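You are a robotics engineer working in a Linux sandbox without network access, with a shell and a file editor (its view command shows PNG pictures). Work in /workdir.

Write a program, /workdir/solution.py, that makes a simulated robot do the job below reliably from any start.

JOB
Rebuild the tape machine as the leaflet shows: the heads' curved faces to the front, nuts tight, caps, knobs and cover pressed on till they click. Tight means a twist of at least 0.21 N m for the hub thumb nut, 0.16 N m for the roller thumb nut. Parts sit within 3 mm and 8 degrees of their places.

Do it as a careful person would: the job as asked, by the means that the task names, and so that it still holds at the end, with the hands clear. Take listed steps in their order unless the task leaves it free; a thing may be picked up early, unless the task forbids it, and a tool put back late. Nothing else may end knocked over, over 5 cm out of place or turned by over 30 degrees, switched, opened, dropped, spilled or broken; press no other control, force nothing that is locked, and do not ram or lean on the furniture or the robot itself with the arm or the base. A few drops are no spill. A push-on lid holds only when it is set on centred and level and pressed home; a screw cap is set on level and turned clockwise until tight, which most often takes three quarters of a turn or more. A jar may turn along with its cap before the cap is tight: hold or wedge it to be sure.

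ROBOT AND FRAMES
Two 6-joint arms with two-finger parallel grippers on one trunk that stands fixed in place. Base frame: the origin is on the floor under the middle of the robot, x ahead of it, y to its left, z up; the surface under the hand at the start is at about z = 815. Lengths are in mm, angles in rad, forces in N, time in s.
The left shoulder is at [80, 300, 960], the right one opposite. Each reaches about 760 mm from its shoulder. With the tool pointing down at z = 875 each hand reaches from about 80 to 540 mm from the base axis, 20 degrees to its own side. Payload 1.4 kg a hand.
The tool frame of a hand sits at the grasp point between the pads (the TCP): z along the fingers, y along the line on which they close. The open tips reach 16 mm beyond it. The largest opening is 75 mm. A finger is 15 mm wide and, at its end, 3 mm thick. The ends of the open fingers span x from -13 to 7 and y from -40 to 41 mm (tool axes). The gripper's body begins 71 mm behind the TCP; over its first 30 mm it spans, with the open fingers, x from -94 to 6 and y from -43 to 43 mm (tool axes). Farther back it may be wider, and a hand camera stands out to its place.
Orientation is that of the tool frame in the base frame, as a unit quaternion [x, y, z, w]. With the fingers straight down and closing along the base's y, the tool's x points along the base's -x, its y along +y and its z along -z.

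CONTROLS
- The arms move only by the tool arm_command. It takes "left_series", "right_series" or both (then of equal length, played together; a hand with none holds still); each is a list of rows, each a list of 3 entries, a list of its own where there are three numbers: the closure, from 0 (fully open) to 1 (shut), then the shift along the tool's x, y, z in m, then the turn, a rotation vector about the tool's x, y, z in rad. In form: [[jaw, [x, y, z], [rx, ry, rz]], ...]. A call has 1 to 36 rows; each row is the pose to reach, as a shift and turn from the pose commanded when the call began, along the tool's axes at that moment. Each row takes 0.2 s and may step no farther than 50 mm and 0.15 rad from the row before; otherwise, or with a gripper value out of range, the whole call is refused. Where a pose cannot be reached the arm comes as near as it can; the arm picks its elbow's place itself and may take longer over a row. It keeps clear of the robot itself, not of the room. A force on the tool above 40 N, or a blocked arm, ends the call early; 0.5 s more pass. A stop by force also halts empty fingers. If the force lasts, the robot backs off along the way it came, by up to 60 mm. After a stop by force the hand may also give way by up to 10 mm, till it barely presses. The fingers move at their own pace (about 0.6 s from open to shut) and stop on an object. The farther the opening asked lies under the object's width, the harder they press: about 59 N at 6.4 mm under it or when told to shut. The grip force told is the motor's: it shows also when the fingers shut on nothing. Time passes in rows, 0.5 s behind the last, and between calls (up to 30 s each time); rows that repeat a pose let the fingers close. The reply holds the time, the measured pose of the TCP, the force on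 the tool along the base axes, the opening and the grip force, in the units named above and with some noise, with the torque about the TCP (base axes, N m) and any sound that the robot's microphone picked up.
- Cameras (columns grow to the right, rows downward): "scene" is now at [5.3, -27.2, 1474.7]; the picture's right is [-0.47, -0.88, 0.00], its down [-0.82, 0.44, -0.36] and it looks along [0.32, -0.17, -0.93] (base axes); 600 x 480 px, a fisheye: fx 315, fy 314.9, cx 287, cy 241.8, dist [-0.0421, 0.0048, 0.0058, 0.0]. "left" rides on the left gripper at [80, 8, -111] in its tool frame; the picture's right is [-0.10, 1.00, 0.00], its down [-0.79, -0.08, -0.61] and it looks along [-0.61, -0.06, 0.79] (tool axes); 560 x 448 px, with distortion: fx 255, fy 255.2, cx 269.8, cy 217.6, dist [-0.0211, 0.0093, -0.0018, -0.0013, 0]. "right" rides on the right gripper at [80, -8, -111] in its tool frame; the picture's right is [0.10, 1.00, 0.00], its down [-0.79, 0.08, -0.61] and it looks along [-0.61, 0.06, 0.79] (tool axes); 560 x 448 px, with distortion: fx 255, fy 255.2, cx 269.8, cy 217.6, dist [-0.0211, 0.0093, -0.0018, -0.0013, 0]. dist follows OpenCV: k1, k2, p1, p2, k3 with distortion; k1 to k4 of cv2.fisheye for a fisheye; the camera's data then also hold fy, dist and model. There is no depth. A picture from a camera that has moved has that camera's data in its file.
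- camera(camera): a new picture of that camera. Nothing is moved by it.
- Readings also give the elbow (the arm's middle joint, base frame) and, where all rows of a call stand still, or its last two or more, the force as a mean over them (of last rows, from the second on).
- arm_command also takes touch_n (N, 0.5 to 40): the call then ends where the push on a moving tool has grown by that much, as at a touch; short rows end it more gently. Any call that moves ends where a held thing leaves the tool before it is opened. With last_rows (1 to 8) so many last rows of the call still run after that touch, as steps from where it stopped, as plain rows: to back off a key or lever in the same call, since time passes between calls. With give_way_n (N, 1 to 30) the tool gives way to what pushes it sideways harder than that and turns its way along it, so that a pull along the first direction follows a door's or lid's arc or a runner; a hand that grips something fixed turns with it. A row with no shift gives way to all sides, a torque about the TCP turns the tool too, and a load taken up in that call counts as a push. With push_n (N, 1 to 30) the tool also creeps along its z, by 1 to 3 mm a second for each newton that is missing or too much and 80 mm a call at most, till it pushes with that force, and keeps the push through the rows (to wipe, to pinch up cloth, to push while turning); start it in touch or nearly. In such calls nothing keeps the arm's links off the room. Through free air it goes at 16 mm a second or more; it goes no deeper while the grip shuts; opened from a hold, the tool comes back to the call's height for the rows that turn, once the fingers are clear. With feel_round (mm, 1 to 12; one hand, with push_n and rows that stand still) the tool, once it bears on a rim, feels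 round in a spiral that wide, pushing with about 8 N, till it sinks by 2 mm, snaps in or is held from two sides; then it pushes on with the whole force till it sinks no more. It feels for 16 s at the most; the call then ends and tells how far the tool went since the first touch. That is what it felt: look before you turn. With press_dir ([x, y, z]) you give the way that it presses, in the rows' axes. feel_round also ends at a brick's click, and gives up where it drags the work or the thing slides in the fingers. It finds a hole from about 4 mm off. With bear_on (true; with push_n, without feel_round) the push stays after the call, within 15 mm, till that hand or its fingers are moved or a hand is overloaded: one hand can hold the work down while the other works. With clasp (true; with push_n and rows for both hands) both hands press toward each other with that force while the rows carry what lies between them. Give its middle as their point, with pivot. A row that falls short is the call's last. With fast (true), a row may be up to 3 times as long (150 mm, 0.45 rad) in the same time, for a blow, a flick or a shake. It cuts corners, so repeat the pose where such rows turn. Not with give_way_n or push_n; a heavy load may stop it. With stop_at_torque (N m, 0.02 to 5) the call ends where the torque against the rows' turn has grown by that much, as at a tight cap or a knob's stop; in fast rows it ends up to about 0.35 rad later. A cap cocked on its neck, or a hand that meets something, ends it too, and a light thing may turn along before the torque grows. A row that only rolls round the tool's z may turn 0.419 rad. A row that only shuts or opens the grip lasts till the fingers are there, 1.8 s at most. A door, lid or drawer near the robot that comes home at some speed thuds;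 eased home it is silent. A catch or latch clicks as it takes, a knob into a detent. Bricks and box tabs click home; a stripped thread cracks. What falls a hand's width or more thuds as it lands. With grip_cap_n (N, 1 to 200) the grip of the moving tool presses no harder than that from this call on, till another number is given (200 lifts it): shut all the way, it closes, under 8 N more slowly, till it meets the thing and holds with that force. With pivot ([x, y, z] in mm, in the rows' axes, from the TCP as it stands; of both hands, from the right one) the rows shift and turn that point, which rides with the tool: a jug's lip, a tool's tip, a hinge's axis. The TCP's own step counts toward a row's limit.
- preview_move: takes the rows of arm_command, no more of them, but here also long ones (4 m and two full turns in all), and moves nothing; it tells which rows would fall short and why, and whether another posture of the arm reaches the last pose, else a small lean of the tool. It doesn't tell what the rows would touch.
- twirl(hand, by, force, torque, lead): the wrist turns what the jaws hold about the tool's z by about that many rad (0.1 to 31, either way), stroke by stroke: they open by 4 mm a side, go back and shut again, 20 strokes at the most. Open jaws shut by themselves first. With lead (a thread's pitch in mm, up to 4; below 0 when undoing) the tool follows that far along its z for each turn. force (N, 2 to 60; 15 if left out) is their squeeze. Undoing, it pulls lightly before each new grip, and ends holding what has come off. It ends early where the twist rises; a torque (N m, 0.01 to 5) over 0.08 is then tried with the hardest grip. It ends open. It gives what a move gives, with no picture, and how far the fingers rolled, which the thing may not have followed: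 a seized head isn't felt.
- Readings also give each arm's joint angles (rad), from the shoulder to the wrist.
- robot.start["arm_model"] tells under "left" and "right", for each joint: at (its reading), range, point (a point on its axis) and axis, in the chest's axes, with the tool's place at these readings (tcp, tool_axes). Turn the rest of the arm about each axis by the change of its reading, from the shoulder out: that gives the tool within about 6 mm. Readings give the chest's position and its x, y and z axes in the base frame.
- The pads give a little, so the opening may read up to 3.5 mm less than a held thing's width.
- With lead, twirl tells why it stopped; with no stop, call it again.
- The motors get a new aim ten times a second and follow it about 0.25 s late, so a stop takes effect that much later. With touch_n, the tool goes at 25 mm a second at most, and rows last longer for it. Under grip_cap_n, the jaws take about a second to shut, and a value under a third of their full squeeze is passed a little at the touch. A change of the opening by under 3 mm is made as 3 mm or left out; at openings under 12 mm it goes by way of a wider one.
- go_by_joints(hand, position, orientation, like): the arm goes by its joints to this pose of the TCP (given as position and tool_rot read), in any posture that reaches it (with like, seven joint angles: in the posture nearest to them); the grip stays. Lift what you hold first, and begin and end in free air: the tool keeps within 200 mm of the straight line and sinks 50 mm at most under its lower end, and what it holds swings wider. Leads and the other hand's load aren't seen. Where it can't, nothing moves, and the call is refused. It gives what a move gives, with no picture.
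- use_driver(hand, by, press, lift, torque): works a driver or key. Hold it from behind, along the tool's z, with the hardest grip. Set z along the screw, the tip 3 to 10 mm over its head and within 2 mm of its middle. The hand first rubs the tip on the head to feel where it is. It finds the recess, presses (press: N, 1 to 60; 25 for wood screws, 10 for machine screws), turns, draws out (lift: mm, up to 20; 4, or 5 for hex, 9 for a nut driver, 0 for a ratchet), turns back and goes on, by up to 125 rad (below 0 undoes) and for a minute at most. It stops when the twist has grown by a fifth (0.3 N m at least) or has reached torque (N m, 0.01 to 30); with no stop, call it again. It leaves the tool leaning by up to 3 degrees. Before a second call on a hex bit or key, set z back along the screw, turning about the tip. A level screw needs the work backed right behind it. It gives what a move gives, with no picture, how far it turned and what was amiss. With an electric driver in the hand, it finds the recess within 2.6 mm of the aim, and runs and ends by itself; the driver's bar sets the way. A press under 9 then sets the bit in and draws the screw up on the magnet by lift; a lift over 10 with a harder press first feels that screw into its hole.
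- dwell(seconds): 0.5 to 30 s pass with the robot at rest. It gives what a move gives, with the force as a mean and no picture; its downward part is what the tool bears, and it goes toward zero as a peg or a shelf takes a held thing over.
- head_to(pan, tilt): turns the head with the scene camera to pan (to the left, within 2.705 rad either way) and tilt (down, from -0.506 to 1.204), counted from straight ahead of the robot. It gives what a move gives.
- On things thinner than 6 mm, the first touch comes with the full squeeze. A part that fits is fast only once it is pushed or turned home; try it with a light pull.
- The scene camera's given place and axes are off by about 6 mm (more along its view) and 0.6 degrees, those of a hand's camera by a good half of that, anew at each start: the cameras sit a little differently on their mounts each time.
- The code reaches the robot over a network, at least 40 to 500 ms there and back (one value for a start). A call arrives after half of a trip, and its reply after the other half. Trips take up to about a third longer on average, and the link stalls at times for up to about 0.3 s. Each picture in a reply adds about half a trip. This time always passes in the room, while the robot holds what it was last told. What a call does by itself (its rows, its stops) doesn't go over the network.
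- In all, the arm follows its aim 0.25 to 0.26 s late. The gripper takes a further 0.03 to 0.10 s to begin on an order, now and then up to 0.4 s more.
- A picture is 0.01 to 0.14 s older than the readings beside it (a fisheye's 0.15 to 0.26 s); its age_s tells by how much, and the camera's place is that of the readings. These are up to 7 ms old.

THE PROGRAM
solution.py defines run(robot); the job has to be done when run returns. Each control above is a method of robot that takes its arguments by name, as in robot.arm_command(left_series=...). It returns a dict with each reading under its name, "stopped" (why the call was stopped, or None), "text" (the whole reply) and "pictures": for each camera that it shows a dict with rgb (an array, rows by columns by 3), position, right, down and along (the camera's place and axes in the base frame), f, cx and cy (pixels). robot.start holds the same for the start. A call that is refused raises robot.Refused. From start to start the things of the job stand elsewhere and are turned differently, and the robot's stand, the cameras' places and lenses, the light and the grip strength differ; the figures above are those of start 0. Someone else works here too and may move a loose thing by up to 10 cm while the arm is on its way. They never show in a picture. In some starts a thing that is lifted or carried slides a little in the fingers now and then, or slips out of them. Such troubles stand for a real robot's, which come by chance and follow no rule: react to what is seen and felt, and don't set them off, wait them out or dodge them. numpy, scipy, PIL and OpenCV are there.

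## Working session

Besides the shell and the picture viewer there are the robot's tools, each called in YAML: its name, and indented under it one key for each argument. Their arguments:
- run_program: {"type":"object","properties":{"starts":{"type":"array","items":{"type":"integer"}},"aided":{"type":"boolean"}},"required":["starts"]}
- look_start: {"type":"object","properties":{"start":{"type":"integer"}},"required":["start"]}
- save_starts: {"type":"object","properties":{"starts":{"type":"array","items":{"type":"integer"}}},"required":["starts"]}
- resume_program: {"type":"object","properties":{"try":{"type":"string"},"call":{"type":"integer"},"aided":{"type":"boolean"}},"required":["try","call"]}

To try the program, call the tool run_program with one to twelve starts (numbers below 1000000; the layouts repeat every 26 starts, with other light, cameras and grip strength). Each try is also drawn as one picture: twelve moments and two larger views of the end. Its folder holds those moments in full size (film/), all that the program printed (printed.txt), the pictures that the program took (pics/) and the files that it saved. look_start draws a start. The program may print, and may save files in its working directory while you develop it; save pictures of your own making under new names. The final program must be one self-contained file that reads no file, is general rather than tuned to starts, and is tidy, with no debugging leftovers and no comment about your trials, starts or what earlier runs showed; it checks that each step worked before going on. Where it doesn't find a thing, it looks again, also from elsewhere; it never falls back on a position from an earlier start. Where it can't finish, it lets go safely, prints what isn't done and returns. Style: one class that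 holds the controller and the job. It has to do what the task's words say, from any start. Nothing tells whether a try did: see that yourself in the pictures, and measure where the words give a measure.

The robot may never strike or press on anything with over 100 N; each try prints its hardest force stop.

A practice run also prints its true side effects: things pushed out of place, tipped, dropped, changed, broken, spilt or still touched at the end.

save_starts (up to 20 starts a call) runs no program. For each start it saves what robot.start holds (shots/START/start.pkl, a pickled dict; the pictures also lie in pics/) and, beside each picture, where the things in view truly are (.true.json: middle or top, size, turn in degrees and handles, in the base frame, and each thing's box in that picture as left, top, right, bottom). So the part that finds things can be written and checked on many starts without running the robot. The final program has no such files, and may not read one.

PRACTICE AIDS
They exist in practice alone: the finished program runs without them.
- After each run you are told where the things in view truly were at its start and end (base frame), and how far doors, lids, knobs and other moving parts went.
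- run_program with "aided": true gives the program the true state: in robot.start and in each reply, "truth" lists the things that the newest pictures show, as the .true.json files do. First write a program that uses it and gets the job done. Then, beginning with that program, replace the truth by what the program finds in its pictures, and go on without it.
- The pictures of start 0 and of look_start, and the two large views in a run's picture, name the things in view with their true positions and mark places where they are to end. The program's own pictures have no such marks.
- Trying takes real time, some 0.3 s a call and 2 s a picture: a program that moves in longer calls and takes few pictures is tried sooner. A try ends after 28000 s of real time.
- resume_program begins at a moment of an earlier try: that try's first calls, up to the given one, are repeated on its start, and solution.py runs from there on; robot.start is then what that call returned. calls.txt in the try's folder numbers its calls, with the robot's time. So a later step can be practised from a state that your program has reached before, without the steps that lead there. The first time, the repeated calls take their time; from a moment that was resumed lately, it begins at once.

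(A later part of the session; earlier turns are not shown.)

```bash
cd /workdir/dev/src; cat 40_models* 45_find*
```

```text
# ------------------------------------------------------------------------------------------------------------ solids
# A solid is an upright box with rounded corners: x, y, yaw, half depth, half width, corner radius, foot, top.

def block(x, y, deep, wide, foot, top, yaw=0.0):
    return [x, y, yaw, deep, wide, 0, foot, top]


def cylinder(x, y, radius, foot, top):
    return [x, y, 0, 0, 0, radius, foot, top]


def distances(points, solids, most=20.0):
    """How far points are from the nearest solid, up to a limit; below 0 inside."""
    x, y, z = points.reshape(-1, 3).T.copy()
    nearest = np.full(len(x), float(most))
    for cx, cy, yaw, deep, wide, radius, foot, top in solids:
        reach = np.hypot(deep, wide) + radius + most
        near = np.flatnonzero((z < top + most) & (np.abs(x - cx) < reach) & (np.abs(y - cy) < reach))
        if len(near):
            dx, dy = x[near] - cx, y[near] - cy
            along = np.abs(dx * np.cos(yaw) + dy * np.sin(yaw)) - deep
            across = np.abs(dy * np.cos(yaw) - dx * np.sin(yaw)) - wide
            gap = corner_distance(corner_distance(along, across) - radius, np.maximum(foot - z[near], z[near] - top))
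            nearest[near] = np.minimum(nearest[near], gap)
    return nearest.reshape(points.shape[:-1])


def corner_distance(first, second):
    return np.hypot(np.maximum(first, 0), np.maximum(second, 0)) + np.minimum(np.maximum(first, second), 0)


def first_hits(origins, directions, solids, margin=0.0):
    """How far rays run before they enter one of the solids, each taken as a box."""
    origins, directions = np.broadcast_arrays(origins, directions)
    nearest = np.full(origins.shape[:-1], np.inf)
    for x, y, yaw, deep, wide, radius, foot, top in solids:
        axes, half = about(2, yaw), np.array([deep + 0.9 * radius, wide + 0.9 * radius, (top - foot) / 2]) + margin
        pace = 1 / (directions @ axes + 1e-12)
        middle, spread = (((x, y, (foot + top) / 2) - origins) @ axes) * pace, half * np.abs(pace)
        enter, leave = (middle - spread).max(-1), (middle + spread).min(-1)
        nearest = np.where((enter < leave) & (leave > 0), np.minimum(nearest, enter), nearest)
    return nearest


def unblocked(points, eye, solids, margin=0.5, slack=3.0):
    """Whether points are seen from a place.  What lies within the slack in front of a point doesn't count."""
    return first_hits(eye, unit(points - eye), solids, margin) > np.linalg.norm(points - eye, axis=-1) - slack


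def machine_solids():
    """The case, its keys, the head plate, the meters, the tabs that fix it to the table, and the posts."""
    return ([block(0, 0, 125, 200, TABLE, 1), block(-126, -93, 5, 63, -36, -24), block(-40, 0, 17, 50, 0, 4),
             block(60, 0, 17.5, 57.5, 0, 4)] + [block(130, y, 11, 16, TABLE, TABLE + 4) for y in (120, -120)]
            + [cylinder(*place, radius, 0, height) for places, radius, height in POSTS for place in places])


def part_solids(kind, frame):
    x, y, z = frame[:3, 3]
    if kind.box:
        return [block(x, y, *kind.box, z, z + kind.height, heading_of(frame))]
    return [cylinder(x, y, kind.radius, z, z + kind.height)]


def part_hull(kind):
    """Points round a part's foot and top."""
    if kind.box:
        steps = np.linspace(-1, 1, 11)
        rim = np.vstack([vectors(*pair, 0) for s in (1, -1) for pair in ((steps, s), (s, steps))]) * (*kind.box, 0)
    else:
        rim = circle(20) * kind.radius
    return np.vstack([rim, rim + kind.height * UP])


# ------------------------------------------------------------------------------------------------------------- parts

def swollen(frame, kind, share):
    """A part's pose, with its size changed about its middle: outlines never show a size quite truly."""
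    share = np.asarray(share)[..., None]
    return frame @ pose(-share * UP * kind.height / 2, (1 + share[..., None]) * np.eye(3))


def new_part(kind, frame):
    """A thing that has been seen.  Its votes tell how well each kind has fitted it."""
    return Record(kind=kind, pose=frame, in_hand=None, seat=None, seated=False, handy=False, moves=0, failures=0,
                  votes=np.zeros(len(KINDS)), sharpness=0.0)


def head_front(across):
    """The x of a head's curved face."""
    return -11.5 + 6 * np.abs(across / 11.5) ** 2.4


def prism_edges(corners, creases, height, eye, step):
    """The edges of an upright prism, its corners given clockwise, that are seen from a place."""
    edges, following = [], np.roll(corners, -1, 0)
    outward = unit(np.cross(UP, following - corners))
    facing = ((eye - corners) * outward).sum(1) > 0
    for first, last, normal, crease, seen, seen_before in zip(corners, following, outward, creases, facing, np.roll(facing, 1)):
        count = max(1, round(np.linalg.norm(last - first) / step))
        edges += [straight_edge(first + z * UP, last + z * UP, count, normal) for z in (height, 0)[:1 + seen]]
        if seen != seen_before or (seen and crease):
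            edges.append(straight_edge(first, first + height * UP, round(height / step), unit(first)))
    return edges


def part_edges(kind, eye):
    """The edges of a part that are seen from a place in its own frame."""
    if not kind.box:
        return turned_edges(kind.profile, eye)
    corners = vectors([1, 1, -1, -1], [1, -1, -1, 1], 0) * (*kind.box, 0)
    if kind.name == "head cover":
        return np.vstack(prism_edges(corners, [True] * 4, kind.height, eye, 4))
    across = np.linspace(-12, 12, 9)
    corners = np.vstack([corners[:2], vectors(np.minimum(head_front(across), -5.5), across, 0)])
    return np.vstack(prism_edges(corners, np.abs(corners[:, 1]) == 12, kind.height, eye, 2)
                     + [straight_edge((-5.5, -11, kind.height), (-5.5, 11, kind.height), 11, (-1, 0, 0))])


def turned_edges(profile, eye):
    """The outline and the creases of a turned part that are seen from a place."""
    radii, heights, creases = profile.T
    normals, edges = unit(np.c_[np.diff(heights), -np.diff(radii)]), []
    for i in range(1, len(profile) - 1):
        ring = circle(int(radii[i] * 2.2) + 10)
        below, above = ((ring @ eye - radii[i]) * out + (eye[2] - heights[i]) * up > 0 for out, up in normals[i - 1:i + 1])
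        ring = ring[(below != above) | (below & (creases[i] > 0))]
        edges.append(edge_samples(ring * radii[i] + heights[i] * UP, np.cross(ring, UP), ring))
        for sense in (1, -1) if radii[i] == radii[i + 1] and heights[i + 1] > heights[i] + 2 else ():
            out = about(2, sense * np.arccos(min(1, radii[i] / np.hypot(*eye[:2])))) @ unit(eye * (1, 1, 0))
            edges.append(straight_edge(out * radii[i] + heights[i] * UP, out * radii[i] + heights[i + 1] * UP,
                                       int((heights[i + 1] - heights[i]) / 2), out))
    edges, outer = np.vstack(edges), slice(1, np.argmax(heights) + 1)
    rays = edges[:, None, :3] + unit(eye - edges[:, :3])[:, None] * np.arange(1.0, 50)[:, None]
    girth = np.interp(rays[..., 2], (heights + 1e-6 * np.arange(len(heights)))[outer], radii[outer], 0, 0)
    return edges[(np.hypot(rays[..., 0], rays[..., 1]) > girth - 0.15).all(1)]


# ----------------------------------------------------------------------------------------------------------- gripper

FINGER = np.array([  # along the tool's z: the x of the finger's sloping edge, and its thickness
    (12.2, -8.65, 2.5), (5.2, -15.1, 3.74), (-1.8, -20.4, 5.0), (-11.8, -26.55, 6.74), (-21.8, -33.1, 10.8), (-41.8, -58, 19.2),
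    (-52, -95, 27), (-60, -95, 32), (-75, -95, 32)])
FINGER_FLAT = 6.65
FINGER_TIP = 15.2


def finger_edges(opening):
    """The fingers' outlines as the hand's own camera sees them."""
    edges, (z, x, thick), grey = [], FINGER.T, (0.33, 0.33, 0.33)
    for side in (1, -1):
        pad = opening / 2 + 0.5
        for points, outward in ((vectors(x, side * pad, z)[:5], -side), (vectors(FINGER_FLAT, side * (pad + thick), z)[:6], side)):
            edges += [straight_edge(a, b, 6, (0, outward, 0), grey) for a, b in zip(points, points[1:])]
    return np.vstack(edges)


def gripper_bodies(opening):
    """Convex pieces that cover the gripper in its camera's picture."""
    bodies = [np.array([(x, y, z) for x in (-97, 9) for y in (-48, 48) for z in (-60, -150)], float)]
    for side in (1, -1):
        layers = [[(x, side * (opening / 2 + y), z + 3 * (z > 10)) for x in (slope, FINGER_FLAT) for y in (0, thick + 1)]
                  for z, slope, thick in FINGER]
        bodies += [np.array(upper + lower) for upper, lower in zip(layers, layers[1:])]
    return bodies


def finger_points():
    """Points on the shut fingers, each with the side (1 or -1) that it opens to."""
    points = []
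    for z in (FINGER_TIP, 10, 5, 0, -6, -12, -20, -29, -40, -52, -62, -74):
        slope, thick = (np.interp(-z, -FINGER[:, 0], FINGER[:, i]) for i in (1, 2))
        points += [(x, side * y, z, side) for side in (1, -1) for x in np.linspace(slope, FINGER_FLAT, 5 if z > -10 else 7)
                   for y in ((0, thick) if x in (slope, FINGER_FLAT) or z > 0 else (thick,))]
    return np.array(points, float)


FINGER_POINTS = finger_points()
HAND_BALLS = np.array([(x, y, z, 14) for x in np.linspace(-83, -6, 5) for y in np.linspace(-32, 32, 4) for z in (-76, -94)]
                      + [(-44, 0, z, 36) for z in (-125, -160, -195)]
                      + [(80, 0, -115, 20), (55, 0, -118, 14), (30, 0, -118, 14)], float)


def grip_width(kind, heading=0.0):
    """How wide a part is between pads that close across a heading in its frame."""
    if not kind.box:
        return np.full(np.shape(heading), kind.grip)
    (deep, wide), cos, sin = kind.box, np.abs(np.cos(heading)) + 1e-9, np.abs(np.sin(heading)) + 1e-9
    return 2 * np.minimum(deep * sin + wide * cos, np.minimum((deep + 10 * cos) / sin, (wide + 10 * sin) / cos))


def holds(kind, heading, pitch, style):
    """Tool poses in a part's frame, their ways out, the widths gripped, and whether both pads get hold of it."""
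    width, lean = grip_width(kind, heading), abs(style.lean)
    lowest = kind.floor + 2 + (style.spare / 2 + 2.5) * np.sin(lean)
    highest = kind.height - (5 + width * np.sin(lean)) / np.cos(lean)
    usual = max(3.0, kind.height - 18.0)
    tips = np.maximum(highest if style.shallow else np.minimum(usual - width * np.sin(lean), highest), lowest)
    leaning = about(2, heading) @ about(0, style.lean)
    above_tips = FINGER_TIP * np.cos(pitch) + np.maximum(FINGER_FLAT * np.sin(pitch), FINGER[0, 1] * np.sin(pitch))
    place = vectors(style.shift * (3 + 0.35 * kind.radius) - 1 - 7 * pitch, (tips + kind.height) / 2 * np.sin(style.lean),
                    width / 2 * np.sin(lean) + tips * np.cos(lean) + above_tips)
    out = vectors(-style.slant * np.tan(pitch), 0, 1) * (kind.height + 12 - tips)[..., None]
    place, out = ((leaning @ vector[..., None])[..., 0] for vector in (place, out))
    return (pose(place, leaning @ about(1, np.pi - pitch)), out,
            width * np.cos(lean) + (kind.height - tips) * np.sin(lean), highest >= lowest)


def rake_hold(pitch):
    """The tool's pose on the head cover when that is held by one end, to serve as a rake."""
    return pose((0, 35, 24), tool_axes(np.pi / 2, pitch)) @ pose((2, 0, -7))


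def rake_stances(kind):
    """Poses of the cover, hanging just over the table, whose lower end pushes along x at the origin; and their costs."""
    quarter, tilt, lean, aside = (a.ravel() for a in np.meshgrid(
        np.arange(4) * np.pi / 2, np.arange(-3, 5) * 0.11, np.arange(-3, 4) * 0.12, (0, 6, -6, 12, -12)))
    frames = pose(axes=about(2, quarter) @ about(1, lean) @ about(0, np.pi / 2 + tilt))
    points = carried(frames, vectors(*np.meshgrid(np.linspace(-1, 1, 7) * COVER.box[0], np.arange(7) * 5 - COVER.box[1],
                                                  np.linspace(0, COVER.height, 7))).reshape(-1, 3))
    lowest = points[..., 2].min(1)
    heights = points[..., 2] - lowest[:, None] + RAKE_GAP
    front, low = np.where(heights < kind.height + 3, points[..., 0], -np.inf).max(1), heights < 11
    left, right = (np.where(low, side * points[..., 1], -np.inf).max(1) for side in (1, -1))
    overhang, margin = front - np.where(low, points[..., 0], -np.inf).max(1), (left + right) / 2 - np.abs(aside)
    costs = (tilt / 0.3) ** 2 + (lean / 0.3) ** 2 + (overhang / 5) ** 2 + (np.maximum(17 - margin, 0) / 7) ** 2
    return (pose(vectors(-front, aside + (right - left) / 2, RAKE_GAP - lowest)) @ frames)[margin > 4], costs[margin > 4]


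def entry_height(seat):
    """How far above its seat a part's foot comes clear of what it is set over."""
    if np.abs(seat[:2, 3] - (-40, 0)).max() < 1 and seat[2, 3] == 0:
        return 28.0
    return max(height for places, _, height in POSTS for place in places if np.hypot(*(seat[:2, 3] - place)) < 8) - seat[2, 3]


def top_level(touches):
    """The height of the touches that have not sunk in."""
    heights = np.array(touches)[:, 2]
    return np.median(heights[heights > heights.max() - SUNK_IN])


class Trouble(Exception):
    """A step did not go as it should."""


# ---------------------------------------------------------------------------------------------------- finding things

def part_faces(kind):
    """Spots on a part, as rows of place (3), normal (3), area and the number of their paint."""
    top, side, patch = (list(PAINTS).index(kind.paints[i]) for i in (0, 1, -1))
    half, step = kind.box or (kind.grip / 2,) * 2, max(2.5, kind.radius / 5.5)
    x, y = (np.ravel(a) for a in np.meshgrid(*((np.arange(n) + 0.5) / n * 2 * h - h for h in half for n in [round(2 * h / step)])))
    area, radius, paint = 4 * half[0] * half[1] / len(x), np.hypot(x, y), np.full(len(x), top)
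    if kind.box:
        along, head = np.linspace(-0.8, 0.8, 5), kind.name != "head cover"
        rim = np.vstack([vectors(*pair, 0) for s in (1, -1) for pair in ((along, s), (s, along))])
        normals, rim = np.trunc(rim), rim * (*half, 0)
        plain = (rim[:, 0] > -5.5) | (not head)
        rim, normals = rim[plain], normals[plain]
        widths, kept = np.abs(normals[:, :2]) @ half[::-1] * 2 / 5, (x > head_front(y)) | (not head)
        paint[x < -5.5] = patch
    else:
        normals = circle(14)
        rim, widths = normals * half[0], np.full(14, 2 * np.pi * half[0] / 14)
        kept = (radius < half[0] - 0.5) & (radius > kind.profile[-1, 0])
        if kind.name == "pinch roller":
            paint[radius < 9.3] = patch
    faces = [np.column_stack([vectors(x, y, kind.height), np.tile(UP, (len(x), 1)), np.full(len(x), area), paint])[kept]]
    for share in (0.2, 0.5, 0.8)[kind.fit == "screw":]:
        faces.append(np.column_stack([rim + share * kind.height * UP, normals, widths * kind.height / 3, np.full(len(rim), side)]))
    return np.vstack(faces)


FACES = {name: part_faces(kind) for name, kind in KINDS.items()}


def tones(image):
    """Colours as brightness, redness and greenness."""
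    red, green, blue = np.moveaxis(np.log(image + 8), -1, 0)
    return np.stack([(red + green + blue) / 3, red - blue, green - (red + blue) / 2], -1)


def tone_density(tone, paint):
    """How likely tones, taken against the table's, are for a paint: its middle tone and its spread."""
    middle, spread = np.array(paint, np.float32).reshape(2, 3)
    return (1 + (((tone - middle) / spread) ** 2).sum(-1) / 5) ** -4 * (0.073 / spread.prod())


def face_contrast(view, kind, frame):
    """How well a head's steel face stands out from its coloured top where a pose has it; the same for other parts."""
    if not kind.name.endswith("head"):
        return 0.3
    spots = project(view, carried(frame, vectors(np.array([[-8.0], [3.0]]), np.linspace(-4, 4, 5), kind.height).reshape(-1, 3)))
    face, top = tones(sample(view.image, spots)).reshape(2, -1, 3).mean(1)[:, 1:]
    return min(np.linalg.norm(face - top), 0.3)


def lines_of_sight(view):
    """The direction in which every other pixel of every other row looks."""
    def direction(slopes):
        size = np.linalg.norm(slopes, axis=-1, keepdims=True) + 1e-9
        return np.concatenate([slopes * np.sin(size) / size, np.cos(size)] if view.fisheye else [slopes, 1 + 0 * size], -1)

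    wanted = np.stack(np.meshgrid(*(np.arange(0.5, count, 2) for count in view.image.shape[1::-1])), -1)
    slopes = (wanted - view.centre) / view.focal
    for _ in range(4):
        slopes += (wanted - pixels(view, direction(slopes))) / view.focal
    return unit(direction(slopes)) @ view.pose[:3, :3].T


def read_colours(view, table, solids):
    """Note for each pixel how far it can see, whether it shows bare table or case, and how much it speaks for each paint."""
    def enlarged(layer):
        return cv2.resize(layer.astype(np.float32), view.image.shape[1::-1], interpolation=cv2.INTER_NEAREST)

    eye, rays = view.pose[:3, 3], lines_of_sight(view)
    to_table = (TABLE - eye[2]) / np.minimum(rays[..., 2], -1e-3)
    blocked = first_hits(eye, rays, solids, 2.0)
    blocked[rays @ view.pose[:3, 2] < 0.45] = 0
    view.depth = enlarged(np.minimum(blocked, 2000)) * (view.hidden == 0)
    ground = eye + rays * to_table[..., None]
    view.solids, margin = [[*solid[:6], TABLE - 50, solid[7]] for solid in solids if solid[6] == TABLE], 6 if view.located else 14
    clear = (to_table < first_hits(eye, rays, view.solids, margin)) & (to_table < blocked)
    view.open = (enlarged(clear & (distances(ground - 20 * UP, [table]) < -4)) > 0) & (view.hidden == 0)
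    case = (enlarged(first_hits(eye, rays, view.solids[:1], margin) < np.minimum(to_table, blocked)) > 0) & (view.hidden == 0)
    shaded = enlarged(distances(ground + UP, [solid for solid in solids if solid[4] > 100 and solid[7] > TABLE + 30], 60) < 60)
    tone = tones(cv2.GaussianBlur(view.image, (0, 0), 0.6))
    near = view.open & (enlarged((np.abs(ground[..., :2] - (20, 0)) < (210, 560)).all(-1)) > 0)
    if near.sum() < 2000:
        return False
    tone -= np.median(tone[near], 0)
    for widening in (2.5, 1.5):
        bare = np.exp(-((tone / np.multiply(BARE_TABLE[3:], widening)) ** 2).sum(-1) / 2) * view.open
        sums = cv2.GaussianBlur(cv2.resize(np.dstack([tone * bare[..., None], bare]), None, None, 0.125, 0.125, cv2.INTER_AREA), (0, 0), 5)
        tone -= cv2.resize(sums[..., :3] / (sums[..., 3:] + 0.02), view.image.shape[1::-1])
    tone[view.image.min(2) > 238] = (0.6, 0.5, -0.035)
    table_only, other = 0.9 * tone_density(tone, BARE_TABLE), 0.1 * tone_density(tone, ANY_PAINT)
    bare = table_only + 0.15 * (np.maximum(shaded, case) * sum(tone_density(tone, paint) for paint in SHADOWS)
                                + case * sum(tone_density(tone, paint) for paint in CASE_PAINTS))
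    view.tone, view.known = tone, view.open | case
    view.bare, view.explained = ((density / (density + other) * view.known).astype(np.float32) for density in (bare, table_only))
    view.evidence = [(np.log(0.15 + 0.85 * tone_density(tone, paint) / (bare + other)) * np.where(view.known, 1, 0.25)).astype(np.float32)
                     for paint in PAINTS.values()]
    return True


def likeness(view, kind, frames):
    """For a part at each of the poses: how much the colours speak for it, the area that shows, and its whole area."""
    faces = FACES[kind.name]
    points = carried(frames, faces[:, :3])
    toward = view.pose[:3, 3] - points
    spots, distance = project(view, points), np.linalg.norm(toward, axis=-1)
    area = np.maximum(((faces[:, 3:6] @ np.swapaxes(frames[:, :3, :3], 1, 2)) * toward).sum(-1), 0) / distance * faces[:, 6]
    shown = area * (sample(view.depth, spots) > distance - 4)
    score = sum((sample(view.evidence[int(paint)], spots[:, faces[:, 7] == paint]) * shown[:, faces[:, 7] == paint]).sum(1)
                for paint in set(faces[:, 7]))
    return score, shown.sum(1), area.sum(1)


def best_match(view, kind, places):
    """The pose near some places at which a part fits the colours best."""
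    yaws = np.arange(0, np.pi * (1 if kind.name == "head cover" else 2), np.pi / 6) if kind.box else np.zeros(1)
    frames = pose(places[:, None], about(2, yaws)).reshape(-1, 4, 4)
    step, match = max(3.0, kind.radius / 6), None
    while step > 0.6:
        score, shown, whole = likeness(view, kind, frames)
        score += 150 * np.minimum(distances(carried(frames, part_hull(kind)[::2]), view.solids).min(1) + 3, 0)
        best = np.argmax(score)
        if match and score[best] < match.score + 1:
            step /= 2
        match = Record(kind=kind, pose=frames[best], score=score[best], shown=shown[best], whole=whole[best])
        turns = np.array([0, 1, -1] if kind.box else [0]) * step / kind.radius
        frames = (match.pose @ pose(NEIGHBOURS[:, None] * step, about(2, turns))).reshape(-1, 4, 4)
    return match


def find_parts(view, places):
    """What stands at any of the places: for each thing, the best match of every kind."""
    eye, found = view.pose[:3, 3], []
    foreign = cv2.GaussianBlur(view.known - view.bare, (0, 0), 1)
    in_view = sample(view.depth, project(view, places + 14 * UP)) > np.linalg.norm(places - eye, axis=-1) - 20
    places = places[in_view & (np.max([sample(foreign, project(view, places + height * UP)) for height in (8, 13)], 0) > 0.4)]
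    if not 0 < len(places) < 30000:
        return found
    scores = np.max([likeness(view, kind, pose(places))[0] for kind in KINDS.values() if kind.name != "head cover"], 0)
    for _ in range(40):
        if scores.max() < 40:
            break
        place = places[np.argmax(scores)]
        off = np.linalg.norm(places - place, axis=1)
        matches = [best_match(view, kind, places[off < kind.radius + 4][::1 + int(kind.radius ** 2 / 150)]) for kind in KINDS.values()]
        best = max(matches, key=lambda match: match.score)
        hull = carried(best.pose, part_hull(best.kind))
        covered, around = (outlines(view, [hull], margin) for margin in (2, int(6 + 12 * view.focal[0] / np.linalg.norm(place - eye))))
        around = (around > covered) & view.known
        if (best.score > 0.6 * best.shown and best.shown > 0.2 * best.whole and view.known[covered > 0].mean() > 0.3
                and view.bare[around].sum() > 0.4 * around.sum()):
            found.append(matches)
            view.explained = np.maximum(view.explained, covered)
            for layer in view.evidence:
                layer[covered > 0] = np.minimum(layer[covered > 0], 0)
        scores[(off < 8) | (sample(covered, project(view, places + 10 * UP)) > 0)] = 0
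    return found


def leaflet_solids(frame):
    """The leaflet leans back on its stand; the frame lies in the middle of its front edge."""
    return [block(*(frame[:2, 3] + frame[:2, 0] * (96 + 12 * step)), 96 - 12 * step, 210, TABLE, TABLE + 53 * (step + 1), heading_of(frame))
            for step in range(5)]


def find_furnishings(views, shelf):
    """The table's top, which may run on under the robot's shelf, and as solids the leaflet and the other large things on it."""
    def foreignness(points):
        """1 where the pictures show no bare table, -1 where they do, 0 where they can't tell."""
        return np.mean([sample(view.open * (1 - 2 * view.explained), project(view, points)) for view in views], 0)

    grid = plan_grid((-500, -1000), (900, 1000), 5, TABLE)
    shown = foreignness(grid)
    count, labels, sizes, _ = cv2.connectedComponentsWithStats(cv2.erode((shown < -0.2).astype(np.uint8), np.ones((5, 5))))
    near = [label for label in range(1, count) if sizes[label, 4] > 200 and np.abs(grid[labels == label][:, :2]).max(1).min() < 300]
    top = grid[np.isin(labels, near)]
    top = np.vstack([top, top[distances(top * (1, 1, 0), [shelf], 60) < 50] - (40, 0, 0)])
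    centre, size, turn = cv2.minAreaRect(top[:, :2].astype(np.float32))
    table = block(*centre, size[0] / 2 + 10, size[1] / 2 + 10, TABLE - 100, TABLE, np.radians(turn))

    along = np.linspace(-200, 200, 21)
    rises = np.linspace(5, 60, 8)
    inner = np.vstack([vectors(2, along, 5)] + [vectors(rises * 0.45, side * 203, rises) for side in (1, -1)])
    outer = np.vstack([vectors(-8, along, 0)] + [vectors(rises * 0.45, side * 222, rises) for side in (1, -1)])
    frames = pose(plan_grid((130, -450), (480, 450), 10, TABLE).reshape(-1, 1, 3), about(2, np.arange(-0.5, 0.51, 0.05))).reshape(-1, 4, 4)
    for step in (5, 3, 2, 1, 0):
        scores = np.concatenate([(foreignness(carried(some, inner)) - foreignness(carried(some, outer))).mean(1)
                                 for some in np.array_split(frames, 1 + len(frames) // 5000)])
        leaflet = frames[np.argmax(scores)]
        frames = (leaflet @ pose(NEIGHBOURS[:, None] * step, about(2, np.array([0, 1, -1]) * step / 250))).reshape(-1, 4, 4)
    solids = leaflet_solids(leaflet) if scores.max() > 0.4 else []

    covered = (shown > 0) & (distances(grid - 20 * UP, [table], 1) < -5)
    for view in views:
        covered &= unblocked(grid, view.pose[:3, 3], solids, 10)
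    thickness = 5 * cv2.distanceTransform(cv2.morphologyEx(covered.astype(np.uint8), cv2.MORPH_CLOSE, np.ones((3, 3))), cv2.DIST_L2, 5)
    while thickness.max() > 48:
        middle = grid.reshape(-1, 3)[np.argmax(thickness)]
        ring = circle(40)
        middles = middle + plan_grid((-40, -40), (41, 41), 3, 0).reshape(-1, 1, 3)
        contrast = foreignness(middles + ring * (SPOOL_RADIUS - 5) + 12 * UP) - foreignness(middles + ring * (SPOOL_RADIUS + 9) + 6 * UP)
        middle, radius = middles[np.argmax(contrast.mean(1)), 0], max(thickness.max(), SPOOL_RADIUS) + 8
        solids.append(cylinder(*middle[:2], radius, TABLE, TABLE + 18))
        thickness[np.linalg.norm(grid - middle, axis=-1) < radius + 20] = 0
    return table, solids
```

```bash
cd /workdir/dev/src; cat 50_class* 55_see*
```

```text
class TapeMachineJob:
    """The controller of both arms and the job they do."""

    def __init__(self, robot):
        self.robot = robot
        self.arms = {hand: self.describe_arm(hand) for hand in HANDS}
        self.parts = []
        self.fixtures = machine_solids() + [block(0, 0, 2000, 2000, TABLE - 100, TABLE)]
        self.table = self.fixtures[-1]
        self.deck = self.working = self.spots = self.sharpness = None
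        self.clicked, self.rake_pitch = False, RAKE_PITCHES[0]
        self.note_readings(robot.start)
        for arm in self.arms.values():
            arm.aim = arm.told = arm.reading

    # ------------------------------------------------------------------------------------------------------ readings

    def describe_arm(self, hand):
        start = self.robot.start
        model = start["arm_model"][hand]
        used = [0, 1, 3, 4, 5, 6]
        points = np.array(model["point"])[used] + start["chest position"]
        axes = unit(np.array(model["axis"])[used])
        tool = pose(np.add(model["tcp"], start["chest position"]),
                    Rotation.from_matrix(np.transpose(model["tool_axes"])).as_matrix())
        wrist = points[4] + axes[4] * ((points[5] - points[4]) @ axes[4])
        arm = Record(hand=hand, side=1 if hand == "left" else -1, foot=np.r_[points[0, :2], points[1, 2]],
                     shoulder=np.linalg.norm((points[1] - points[0])[:2]),
                     links=np.linalg.norm(np.diff([*points[1:4], wrist], axis=0), axis=1),
                     hand_offset=(tool[:3, 3] - wrist) @ tool[:3, :3], mount=from_twist(CAMERA_MOUNTS[hand]),
                     base=pose((0, 0, -PANEL_HEIGHT)), errors=0 * ARM_ERRORS, spread=np.diag(ARM_ERRORS ** 2),
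                     sightings=[], finger_sightings=[], offset=np.eye(4), jaw=FULL_OPENING, load=None, width=0.0,
                     rows=[], bias=np.eye(4), fell_short=False, viewpoints=None, last_view=None)
        senses = np.sign([axes[0, 2], 1, 1, 1, axes[4] @ np.cross(axes[3], points[3] - wrist), -axes[5] @ tool[:3, 2]])
        ends = np.array(model["range"])[used].T - np.array(model["at"])[used]
        arm.limits = np.sort(arm_angles(arm, tool) + senses * ends, axis=0)
        arm.limits[0, 2] = STRAIGHTEST_ELBOW
        return arm

    def note_readings(self, reply):
        for hand, arm in self.arms.items():
            arm.reading = pose(reply[hand + "_position"], Rotation.from_quat(reply[hand + "_tool_rot"]).as_matrix())
            arm.angles = arm_angles(arm, arm.reading)
            arm.opening = reply[hand + "_gripper_width"]
            arm.force, arm.moment = np.array(reply[hand + "_contact_force"]), np.array(reply[hand + "_moment"])
        self.clicked |= any(sound in reply["text"].partition("heard")[2] for sound in ("snap", "click"))
        return reply

    @staticmethod
    def tool(arm):
        return arm.offset @ true_tool(arm, arm.angles)

    @staticmethod
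    def aimed(arm):
        """Where the tool would truly be if the arm stood just as it was last told."""
        return true_tool(arm, arm_angles(arm, arm.aim))

    @staticmethod
    def relaxed(arm):
        """The pose to ask for to take all strain off the arm."""
        return true_tool(arm, arm.angles)

    def distance_to(self, arm, goal):
        return np.linalg.norm((goal - self.tool(arm))[:3, 3])

    def held_pose(self, arm):
        return self.tool(arm) @ arm.load.in_hand

    @staticmethod
    def load_points(arm):
        return arm.load and carried(arm.load.in_hand, part_hull(arm.load.kind))

    # -------------------------------------------------------------------------------------------------------- motion

    def send(self, arm, aims, wait=True, may_stop=False, **options):
        """Play poses of the base frame, one a row.  Without wait they are kept back, to go out with the next ones.

        Returns whether the robot stopped short of their end.
        """
        arm.rows += [(float(1 - arm.jaw / FULL_OPENING), aim) for aim in aims]
        arm.aim = aims[-1]
        while wait and arm.rows:
            twists = to_twist(inverse(arm.told) @ np.array([aim for _, aim in arm.rows[:36]]))
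            count = np.argmax(np.r_[np.linalg.norm(twists[:, 3:], axis=1), np.inf] > 2.95)
            rows, arm.rows = arm.rows[:count], arm.rows[count:]
            series = [[jaw, (twist[:3] / 1000).tolist(), twist[3:].tolist()] for (jaw, _), twist in zip(rows, twists)]
            try:
                reply = self.note_readings(self.robot.arm_command(**{arm.hand + "_series": series}, **options))
            except self.robot.Refused as refusal:
                arm.rows, arm.aim = [], arm.told
                raise Trouble(f"a move was refused: {refusal}")
            arm.told = rows[-1][1]
            arm.fell_short |= "out of reach" in reply["text"]
            if "out of reach" in reply["text"]: say('  SHORT',reply["text"].partition("the arm can:")[2].split('\n')[0]) #DBG
            if reply["stopped"]:
                arm.rows, arm.aim, arm.told = [], arm.reading, arm.reading
                if may_stop:
                    return True
                raise Trouble(reply["stopped"])
        return False

    def follow(self, arm, path, pace=45.0, ending=(), **options):
        """Run through joint angles, given close together, at up to pace mm a row, easing in and out.

        The ending holds joint angles for rows that follow as they are.
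        """
        aims = np.concatenate([[arm.aim], arm_frames(arm, within_reach(arm, path))[0]])
        steps = to_twist(inverse(aims[:-1]) @ aims[1:])
        costs = np.maximum(np.linalg.norm(steps[:, :3], axis=1) / pace,
                           np.linalg.norm(steps[:, 3:], axis=1) / np.minimum(0.4 if options.get("fast") else 0.14, pace / 200))
        covered = np.r_[0, np.cumsum(costs + 1e-9)]
        speeds = np.r_[0.5, np.ones(max(0, int(np.ceil(covered[-1] - 1.35)))), 0.6, 0.25]
        marks = np.interp(np.cumsum(speeds) / speeds.sum() * covered[-1], covered, np.arange(len(covered)))
        index = np.minimum(marks.astype(int), len(steps) - 1)
        rows = aims[index] @ from_twist(steps[index] * (marks - index)[:, None])
        return self.send(arm, np.concatenate([rows, arm_frames(arm, within_reach(arm, np.reshape(ending, (-1, 6))))[0]]), **options)

    def move_straight(self, arm, goal, pace=25.0, shake=False, **options):
        """With shake, a dying shake at the end frees the joints from their friction."""
        path = angles_for(arm, between(self.aimed(arm), goal, np.linspace(0.1, 1, 10)))
        ending = path[-1] + np.outer([1.5, 1.5, -1.1, -1.1, 0.8, 0.8, -0.5, -0.5, 0.25, 0], DITHER) if shake else ()
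        return self.follow(arm, path, pace, ending, **options)

    def note_bias(self, arm):
        """Note by how much the arm's aim lies off its tool, while that stands in free air."""
        arm.bias = self.aimed(arm) @ inverse(self.tool(arm))

    def shift(self, arm, goal, pace=12.0, **options):
        """Move by as much as the tool truly is from a goal."""
        self.note_bias(arm)
        return self.move_straight(arm, arm.bias @ goal, pace, **options)

    def settle(self, arm, goal, tolerance):
        """Bring the tool to a pose in free air, exactly above all in x and y."""
        for attempt in range(4):
            miss = (goal - self.tool(arm))[:3, 3]
            say('    settle',miss) #DBG
            if np.hypot(*miss[:2]) < tolerance and abs(miss[2]) < 4 or attempt == 3:
                return
            self.shift(arm, between(self.tool(arm), goal, 0.8 if attempt else 1.0), shake=True)

    def set_jaw(self, arm, opening, **options):
        arm.jaw = float(np.clip(opening, 0, FULL_OPENING))
        return self.send(arm, np.array([arm.aim] * 2), **options)

    @staticmethod
    def parking_angles(arm):
        return arm_angles(arm, pose(arm.foot + about(2, 1.45 * arm.side) @ (250, 0, 35), tool_axes(1.45 * arm.side, 0)))

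    # ------------------------------------------------------------------------------------------ pictures, calibration

    def take_picture(self, camera):
        picture = self.robot.camera(camera=camera)["pictures"][camera]
        axes = Rotation.from_matrix(np.transpose([picture["right"], picture["down"], picture["along"]])).as_matrix()
        image = np.asarray(picture["rgb"], np.float32)
        return Record(image=image, told=pose(picture["position"], axes), hidden=np.zeros(image.shape[:2], np.uint8),
                      focal=np.array([picture["f"], picture.get("fy", picture["f"])]),
                      centre=np.array([picture["cx"], picture["cy"]]), fisheye=picture.get("model") == "fisheye",
                      distortion=np.array(picture.get("dist", np.zeros(5)), float), located=False, doubt=np.full(3, 10.0), arm=None)

    @staticmethod
    def camera_pose(arm, angles, errors):
        return true_tool(arm, angles, errors) @ true_mount(arm, errors[..., 16:22])

    def camera_slopes(self, arm, angles):
        """The camera's poses at these readings, and how each moves with each of the arm's errors."""
        nudges = np.vstack([0 * ARM_ERRORS, np.diag(ARM_ERRORS * 1e-3)])
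        poses = self.camera_pose(arm, angles[:, None], arm.errors + nudges)
        slopes = to_twist(inverse(poses[:, :1]) @ poses[:, 1:]) / (ARM_ERRORS * 1e-3)[:, None]
        return poses[:, 0], np.swapaxes(slopes, 1, 2)

    @staticmethod
    def play_spread(slopes):
        by_play = slopes[..., 6:12] * JOINT_PLAY
        return by_play @ np.swapaxes(by_play, -1, -2) + np.diag([0.2] * 3 + [0.0007] * 3) ** 2

    def calibrate(self, arm):
        """Fit the arm's errors to all the camera poses that the deck has shown."""
        angles, seen, spreads = (np.reshape([sighting[i] for sighting in arm.sightings], (-1, *shape))
                                 for i, shape in enumerate([(6,), (4, 4), (6, 6)]))
        for _ in range(3):
            poses, slopes = self.camera_slopes(arm, angles)
            misses = to_twist(inverse(poses) @ seen)
            weights = np.linalg.inv(spreads + self.play_spread(slopes))
            weights /= 1 + (np.einsum("ni,nij,nj->n", misses, weights, misses) * (len(angles) > 6) / 40)[:, None, None]
            information = np.diag(ARM_ERRORS ** -2.0) + np.einsum("nia,nij,njb->ab", slopes, weights, slopes)
            pull = np.einsum("nia,nij,nj->a", slopes, weights, misses) - arm.errors / ARM_ERRORS ** 2
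            if arm.finger_sightings:
                mounts, spreads_of_mounts = zip(*arm.finger_sightings)
                weight = np.linalg.inv(np.mean(spreads_of_mounts, 0) + np.diag([0.3] * 3 + [0.002] * 3) ** 2)
                information[16:22, 16:22] += weight
                pull[16:22] += weight @ (np.median(mounts, 0) - arm.errors[16:22])
            arm.spread = np.linalg.inv(information)
            arm.errors = arm.errors + arm.spread @ pull

    def locate(self, view, spread):
        """Correct a view's pose by the deck's edges.  Returns the fit, or None where too little of the deck shows."""
        def deck_for(twist):
            return view.pose @ inverse(from_twist(twist)) @ inverse(view.pose)

        edges, fit = deck_edges(view.pose[:3, 3]), None
        edges = edges[unblocked(edges[:, :3], view.pose[:3, 3], self.solids(fixed=False), 2)]
        if np.sqrt(np.trace(spread[3:, 3:])) + np.sqrt(np.trace(spread[:3, :3])) / 400 < 0.03:
            fit = fit_edges(view, lambda eye: edges, deck_for, spread * 4)
        if fit is None or fit.seen > 60 and fit.share < 0.6:
            wider = spread + np.diag([2.5] * 3 + [0.006] * 3) ** 2
            fit = fit_edges(view, lambda eye: edges, deck_for, wider * 4, search_edges(view, edges, deck_for, wider))
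        fit = fit if fit.hits >= 50 and fit.share >= 0.6 else None
        if fit:
            view.pose = view.pose @ from_twist(fit.values)
        ahead = view.pose[:3, :3] @ np.c_[np.eye(3), np.cross(np.eye(3), 140 * UP).T]
        view.doubt = np.sqrt(np.diag(ahead @ (fit.spread if fit else spread * 4) @ ahead.T))
        view.located = bool(fit) and (view.fisheye or view.doubt.max() < 0.8)
        return fit

    def sight_fingers(self, arm, view):
        """Learn from the fingers' outlines how the camera sits on its hand."""
        view.pose = np.eye(4)
        edges = finger_edges(arm.opening)
        fit = fit_edges(view, lambda eye: edges, lambda errors: inverse(true_mount(arm, errors)),
                        np.diag(ARM_ERRORS[16:22] * 1.3) ** 2, arm.errors[16:22], reaches=(14, 10, 6, 4, 2, 2))
        if fit.share > 0.7:
            arm.finger_sightings.append((fit.values, fit.spread))
            self.calibrate(arm)

    def look(self, arm):
        """A picture from a hand, with the camera's and the tool's true poses."""
        view = self.take_picture(arm.hand)
        angles = arm_angles(arm, view.told @ inverse(arm.mount))
        if arm.load is None and arm.opening > 30 and len(arm.finger_sightings) < 5:
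            self.sight_fingers(arm, view)
        (camera,), (slopes,) = self.camera_slopes(arm, angles[None])
        view.arm, view.pose, view.tool = arm, arm.offset @ camera, arm.offset @ true_tool(arm, angles)
        view.hidden = outlines(view, [carried(view.tool, body) for body in gripper_bodies(arm.opening)], 3)
        if arm.load:
            hull = carried(view.tool @ arm.load.in_hand, part_hull(arm.load.kind))
            view.hidden |= outlines(view, [np.vstack([hull, hull - 6 * UP])], 6)
        expected = view.pose
        fit = self.locate(view, slopes @ arm.spread @ slopes.T + self.play_spread(slopes))
        if fit:
            view.tool = view.pose @ inverse(expected) @ view.tool
            arm.sightings.append((angles, view.pose, np.linalg.inv(fit.information + np.diag([1e-3] * 3 + [10] * 3))))
            self.calibrate(arm)
        view.angles, view.fit, arm.offset, arm.last_view = angles, fit, view.tool @ inverse(true_tool(arm, angles)), view
        return view

    def look_with_head(self, pan, tilt):
        self.note_readings(self.robot.head_to(pan=float(pan), tilt=float(tilt)))
        self.note_readings(self.robot.dwell(seconds=0.5))
        view = self.take_picture("scene")
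        view.pose = view.told if self.deck is None else inverse(self.deck) @ view.told
        return view

    def find_deck(self):
        """Look about for the machine and make its frame the frame of all work."""
        pattern = np.full((76, 116, 3), (55, 100, 140), np.float32)
        for colour, x, y, deep, wide in (((130, 80, 55), 0, 0, 125, 200), ((170, 168, 155), 0, 0, 125, 188),
                                         ((170, 125, 25), -40, 0, 17, 50), ((235, 230, 190), 60, 0, 15, 55)):
            pattern[round(38 + (x - deep) / 4):round(38 + (x + deep) / 4),
                    round(58 + (y - wide) / 4):round(58 + (y + wide) / 4)] = colour
        for pan, tilt in ((0, 0.95), (0.5, 0.95), (-0.5, 0.95), (0, 0.6)):
            view = self.look_with_head(pan, tilt)
            grid, matches = plan_grid((0, -800), (1000, 800), 4, PANEL_HEIGHT), []
            for turn in np.arange(-0.6, 0.61, 0.04):
                points = grid @ about(2, turn).T
                match = cv2.matchTemplate(sample(view.image, project(view, points)), pattern, cv2.TM_CCOEFF_NORMED)
                row, column = np.unravel_index(np.argmax(match), match.shape)
                matches.append((match.max(), pose(points[row + 38, column + 58], about(2, turn))))
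            view.pose = inverse(max(matches, key=lambda match: match[0])[1]) @ view.told
            if self.locate(view, np.diag([8] * 3 + [0.015] * 3) ** 2):
                deck = view.told @ inverse(view.pose)
                self.deck = pose((*deck[:2, 3], PANEL_HEIGHT), about(2, heading_of(deck)))
                for arm in self.arms.values():
                    arm.base = inverse(self.deck)
                base = inverse(self.deck)
                self.fixtures.append(block(*base[:2, 3], 163, 420, 778 - PANEL_HEIGHT, 855 - PANEL_HEIGHT, heading_of(base)))
                return view
        raise Trouble("the tape machine was not found")


    # ------------------------------------------------------------------------------------------- what is on the table

    def blockers(self, view):
        """All that may hide a loose part in a picture."""
        solids = [solid for solid in self.fixtures if solid[7] > TABLE] + [
            solid for part in self.parts if part.pose[2, 3] > TABLE + 30 for solid in part_solids(part.kind, part.pose)]
        for arm in self.arms.values():
            joints = carried(arm.base, arm_frames(arm, arm.angles)[1])
            hand = carried(self.tool(arm), np.array([(-20, 0, -25), (-45, 0, -90), (60, 0, -115)], float))
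            for x, y, z in np.vstack([*np.linspace(joints[:-1], joints[1:], 4), hand]):
                if np.linalg.norm((x, y, z) - view.pose[:3, 3]) > 220 or arm is not view.arm:
                    solids.append(block(x, y, 60, 60, z - 55, z + 55))
        return solids

    def observe(self, view):
        """Bring the list of things on the table up to date with a picture.  Returns those that it shows."""
        if not read_colours(view, self.table, self.blockers(view)):
            return []
        eye, reach, shown = view.pose[:3, 3], view.focal[0] * (4.0 if view.fisheye else 2.2), []
        ranges = np.linalg.norm(self.spots - eye, axis=1)
        clear = (sample(view.depth, project(view, self.spots + 10 * UP)) > ranges - 10) & (ranges < reach)
        self.sharpness = np.maximum(self.sharpness, clear * view.focal[0] / ranges)
        loose = [part for part in self.parts if part.pose[2, 3] < TABLE + 30 and part.in_hand is None]
        for matches in find_parts(view, self.spots[ranges < reach]):
            best = max(matches, key=lambda match: match.score)
            gaps = [np.linalg.norm((part.pose - best.pose)[:3, 3]) / max(26, part.kind.radius + 6, best.kind.radius + 6) for part in loose]
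            part = loose[np.argmin(gaps)] if min(gaps, default=1) < 1 else new_part(best.kind, best.pose)
            shares = np.array([self.fit_standing(view, part, match.pose, (3, 3, 1, 0.15), match.kind).share
                               if match.score > 0.3 * best.score else 0 for match in matches])
            merits = np.array([match.score / best.score for match in matches]).clip(0) + 1.5 * shares
            known = part in self.parts and part.kind is matches[np.argmax(merits)].kind
            if shares[np.argmax(merits)] < (0.3 if known else 0.5) or part in shown:
                continue
            shown.append(part)
            if part not in self.parts:
                self.parts.append(part)
            distance = np.linalg.norm(best.pose[:3, 3] - eye)
            sharpness = best.shown / best.whole * view.focal[0] / distance
            part.votes = part.votes + sharpness ** 3 * merits
            match = matches[self.likeliest(part)]
            sharpness *= (best.shown / best.whole) ** 2 * (1 if view.located or distance < 260 else 0.3)
            if sharpness > 0.6 * part.sharpness or match.kind is not part.kind:
                part.kind, part.pose, part.sharpness = match.kind, match.pose, max(sharpness, part.sharpness)
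        for part in loose:
            distance = np.linalg.norm(part.pose[:3, 3] - eye)
            if part not in shown and view.focal[0] / distance > min(0.7, part.sharpness):
                spots = project(view, carried(part.pose, FACES[part.kind.name][:, :3]))
                visible = sample(view.open.astype(np.float32), spots) > 0.9
                if visible.mean() > 0.5 and sample(view.explained, spots)[visible].mean() > 0.8:
                    self.forget(part)
        return shown

    def wanted(self, kind):
        """How many parts of a kind have still to be fitted."""
        return COUNTS[kind.name] - sum(part.kind is kind and part.seated for part in self.parts)

    def likeliest(self, part):
        """The number of the kind that fits a thing best.  Kinds that are all fitted come second."""
        return np.argmax(part.votes * [1 if self.wanted(kind) else 0.75 for kind in KINDS.values()])

    def forget(self, part, *frames):
        """Give up a part's place; the table round it, and round other poses, wants looking at again."""
        self.parts = [other for other in self.parts if other is not part]
        for frame in frames or [part.pose]:
            self.sharpness[np.linalg.norm((self.spots - frame[:3, 3])[:, :2], axis=1) < 150] = 0

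    def survey_with_head(self):
        for arm in self.arms.values():
            self.park(arm)
        views = [self.look_with_head(np.arctan2(*self.deck[1::-1, 3]) / 2 + pan, 0.95) for pan in (-0.45, 0.45, 0)]
        for view in views:
            self.locate(view, np.diag([8] * 3 + [0.015] * 3) ** 2)
        if self.spots is None:
            readable = [view for view in views if read_colours(view, self.table, self.blockers(view))]
            self.table, solids = find_furnishings(readable, self.fixtures[-1])
            self.fixtures += solids
            spots = plan_grid((-400, -800), (500, 800), 4, TABLE).reshape(-1, 3)
            self.spots = spots[self.on_table(spots, 6) & (distances(spots + 10 * UP, self.fixtures, 8) > 4) & (self.reaches(spots).min(0) < 800)]
            self.sharpness = np.zeros(len(self.spots))
        for view in views:
            self.observe(view)

    def on_table(self, points, margin):
        x, y, yaw, deep, wide = self.table[:5]
        return (np.abs((points - (x, y, 0)) @ about(2, yaw))[..., :2] < (deep - margin, wide - margin)).all(-1)

    def viewpoints(self, arm):
        """Joint angles at which a hand stands in free air with its camera looking down."""
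        if arm.viewpoints is None:
            swing, bend, rise, pitch, yaw, roll = np.random.default_rng(0).uniform(
                (-1.1, 0, 0.1, -0.5, -0.5, -1.95), (1.1, 1, 0.9, 1.1, 0.5, 1.95), (9000, 6)).T
            elbow = 0.45 + 1.7 * bend ** 2
            angles = vectors(swing, np.pi / 2 - rise - elbow / 2, elbow, rise - elbow / 2 - np.pi / 2 - pitch, yaw, roll)
            tools = true_tool(arm, angles)
            angles = angles[(joint_room(arm, angles) > 0.08) & (arm.side * carried(self.deck, tools[:, :3, 3])[:, 1] > -120)
                            & (tools[:, 2, 3] > 65) & (tools[:, 2, 3] < 330) & ((tools @ arm.mount)[:, 2, 2] < -0.35)]
            arm.viewpoints = angles[self.clearance(arm, angles, FULL_OPENING, self.fixtures, most=40) > 22][:2500]
        return arm.viewpoints

    def look_for(self, points, wanted=0.0, arms=None):
        """Take the picture that adds most to the sharpness, in pixels per mm, with which points have been seen."""
        options = []
        for arm in arms or self.arms.values():
            angles, view = self.viewpoints(arm), arm.last_view
            cameras = self.camera_pose(arm, angles, arm.errors)
            eyes, lens = cameras[:, None, :3, 3], Record(**{**vars(view), "pose": np.eye(4)})
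            lens.hidden = outlines(lens, [carried(inverse(arm.mount), body) for body in gripper_bodies(FULL_OPENING)], 15)
            lens.hidden[:20] = lens.hidden[:, :20] = lens.hidden[:, -20:] = 1
            seen = (in_sight(lens, carried(inverse(cameras), points))
                    & unblocked(points, eyes, self.walls(), 4))
            sharpness = np.minimum(view.focal[0] / np.linalg.norm(points - eyes, axis=-1), 1.2) * unit(eyes - points)[..., 2] ** 0.3
            gains = (seen * np.maximum(sharpness - wanted, 0)).sum(1)
            gains *= 1 + 0.3 * in_sight(lens, carried(inverse(cameras), DECK_CORNERS)).mean(1) + 0.1 * (arm is self.working)
            best = np.argsort(-gains)[:60]
            best = best[np.argmax(self.clearance(arm, angles[best], FULL_OPENING, self.solids(), most=20) > 15)]
            options.append((gains[best], arm, best))
        _, arm, index = max(options, key=lambda option: option[0])
        angles, arm.viewpoints = arm.viewpoints[index], np.delete(arm.viewpoints, index, 0)
        self.use(arm)
        arm.jaw = FULL_OPENING
        self.travel(arm, true_tool(arm, angles))
        return self.look(arm)

    def survey_with_hands(self):
        """Look once at what has been seen worst."""
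        urgent = np.flatnonzero(self.sharpness < 0.2)
        chosen = np.r_[urgent[::1 + len(urgent) // 250], np.arange(0, len(self.spots), 1 + len(self.spots) // 150)]
        self.observe(self.look_for(self.spots[chosen] + 12 * UP, self.sharpness[chosen]))

    def look_at(self, part, arm=None):
        return self.look_for(part.pose[None, :3, 3] + part.kind.height / 2 * UP, arms=arm and [arm])

    def loose_parts(self, *kinds):
        return [part for part in self.parts if part.kind in kinds and not part.seated]

    def take_stock(self, *kinds):
        """Look about till enough parts of these kinds are known.  Things of which there are too many are looked at first."""
        inspected = []
        for attempt in range(40):
            missing = [kind.name for kind in kinds if len(self.loose_parts(kind)) < self.wanted(kind)]
            if not missing:
                return
            say('  search',missing,attempt,(self.sharpness<0.2).sum()) #DBG
            doubtful = [part for part in self.loose_parts(*KINDS.values()) if part not in inspected and part.seat is None
                        and len(self.loose_parts(part.kind)) > self.wanted(part.kind)]
            if attempt % 13 == (0 if len(kinds) == 1 else 12):
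                self.sharpness *= 0.3 if attempt else 1
                self.survey_with_head()
            elif doubtful:
                inspected.append(min(doubtful, key=lambda part: part.sharpness))
                self.observe(self.look_at(inspected[-1]))
            else:
                self.survey_with_hands()
        if not all(self.loose_parts(kind) for kind in kinds):
            raise Trouble(f"no {missing[0]} was found")
```

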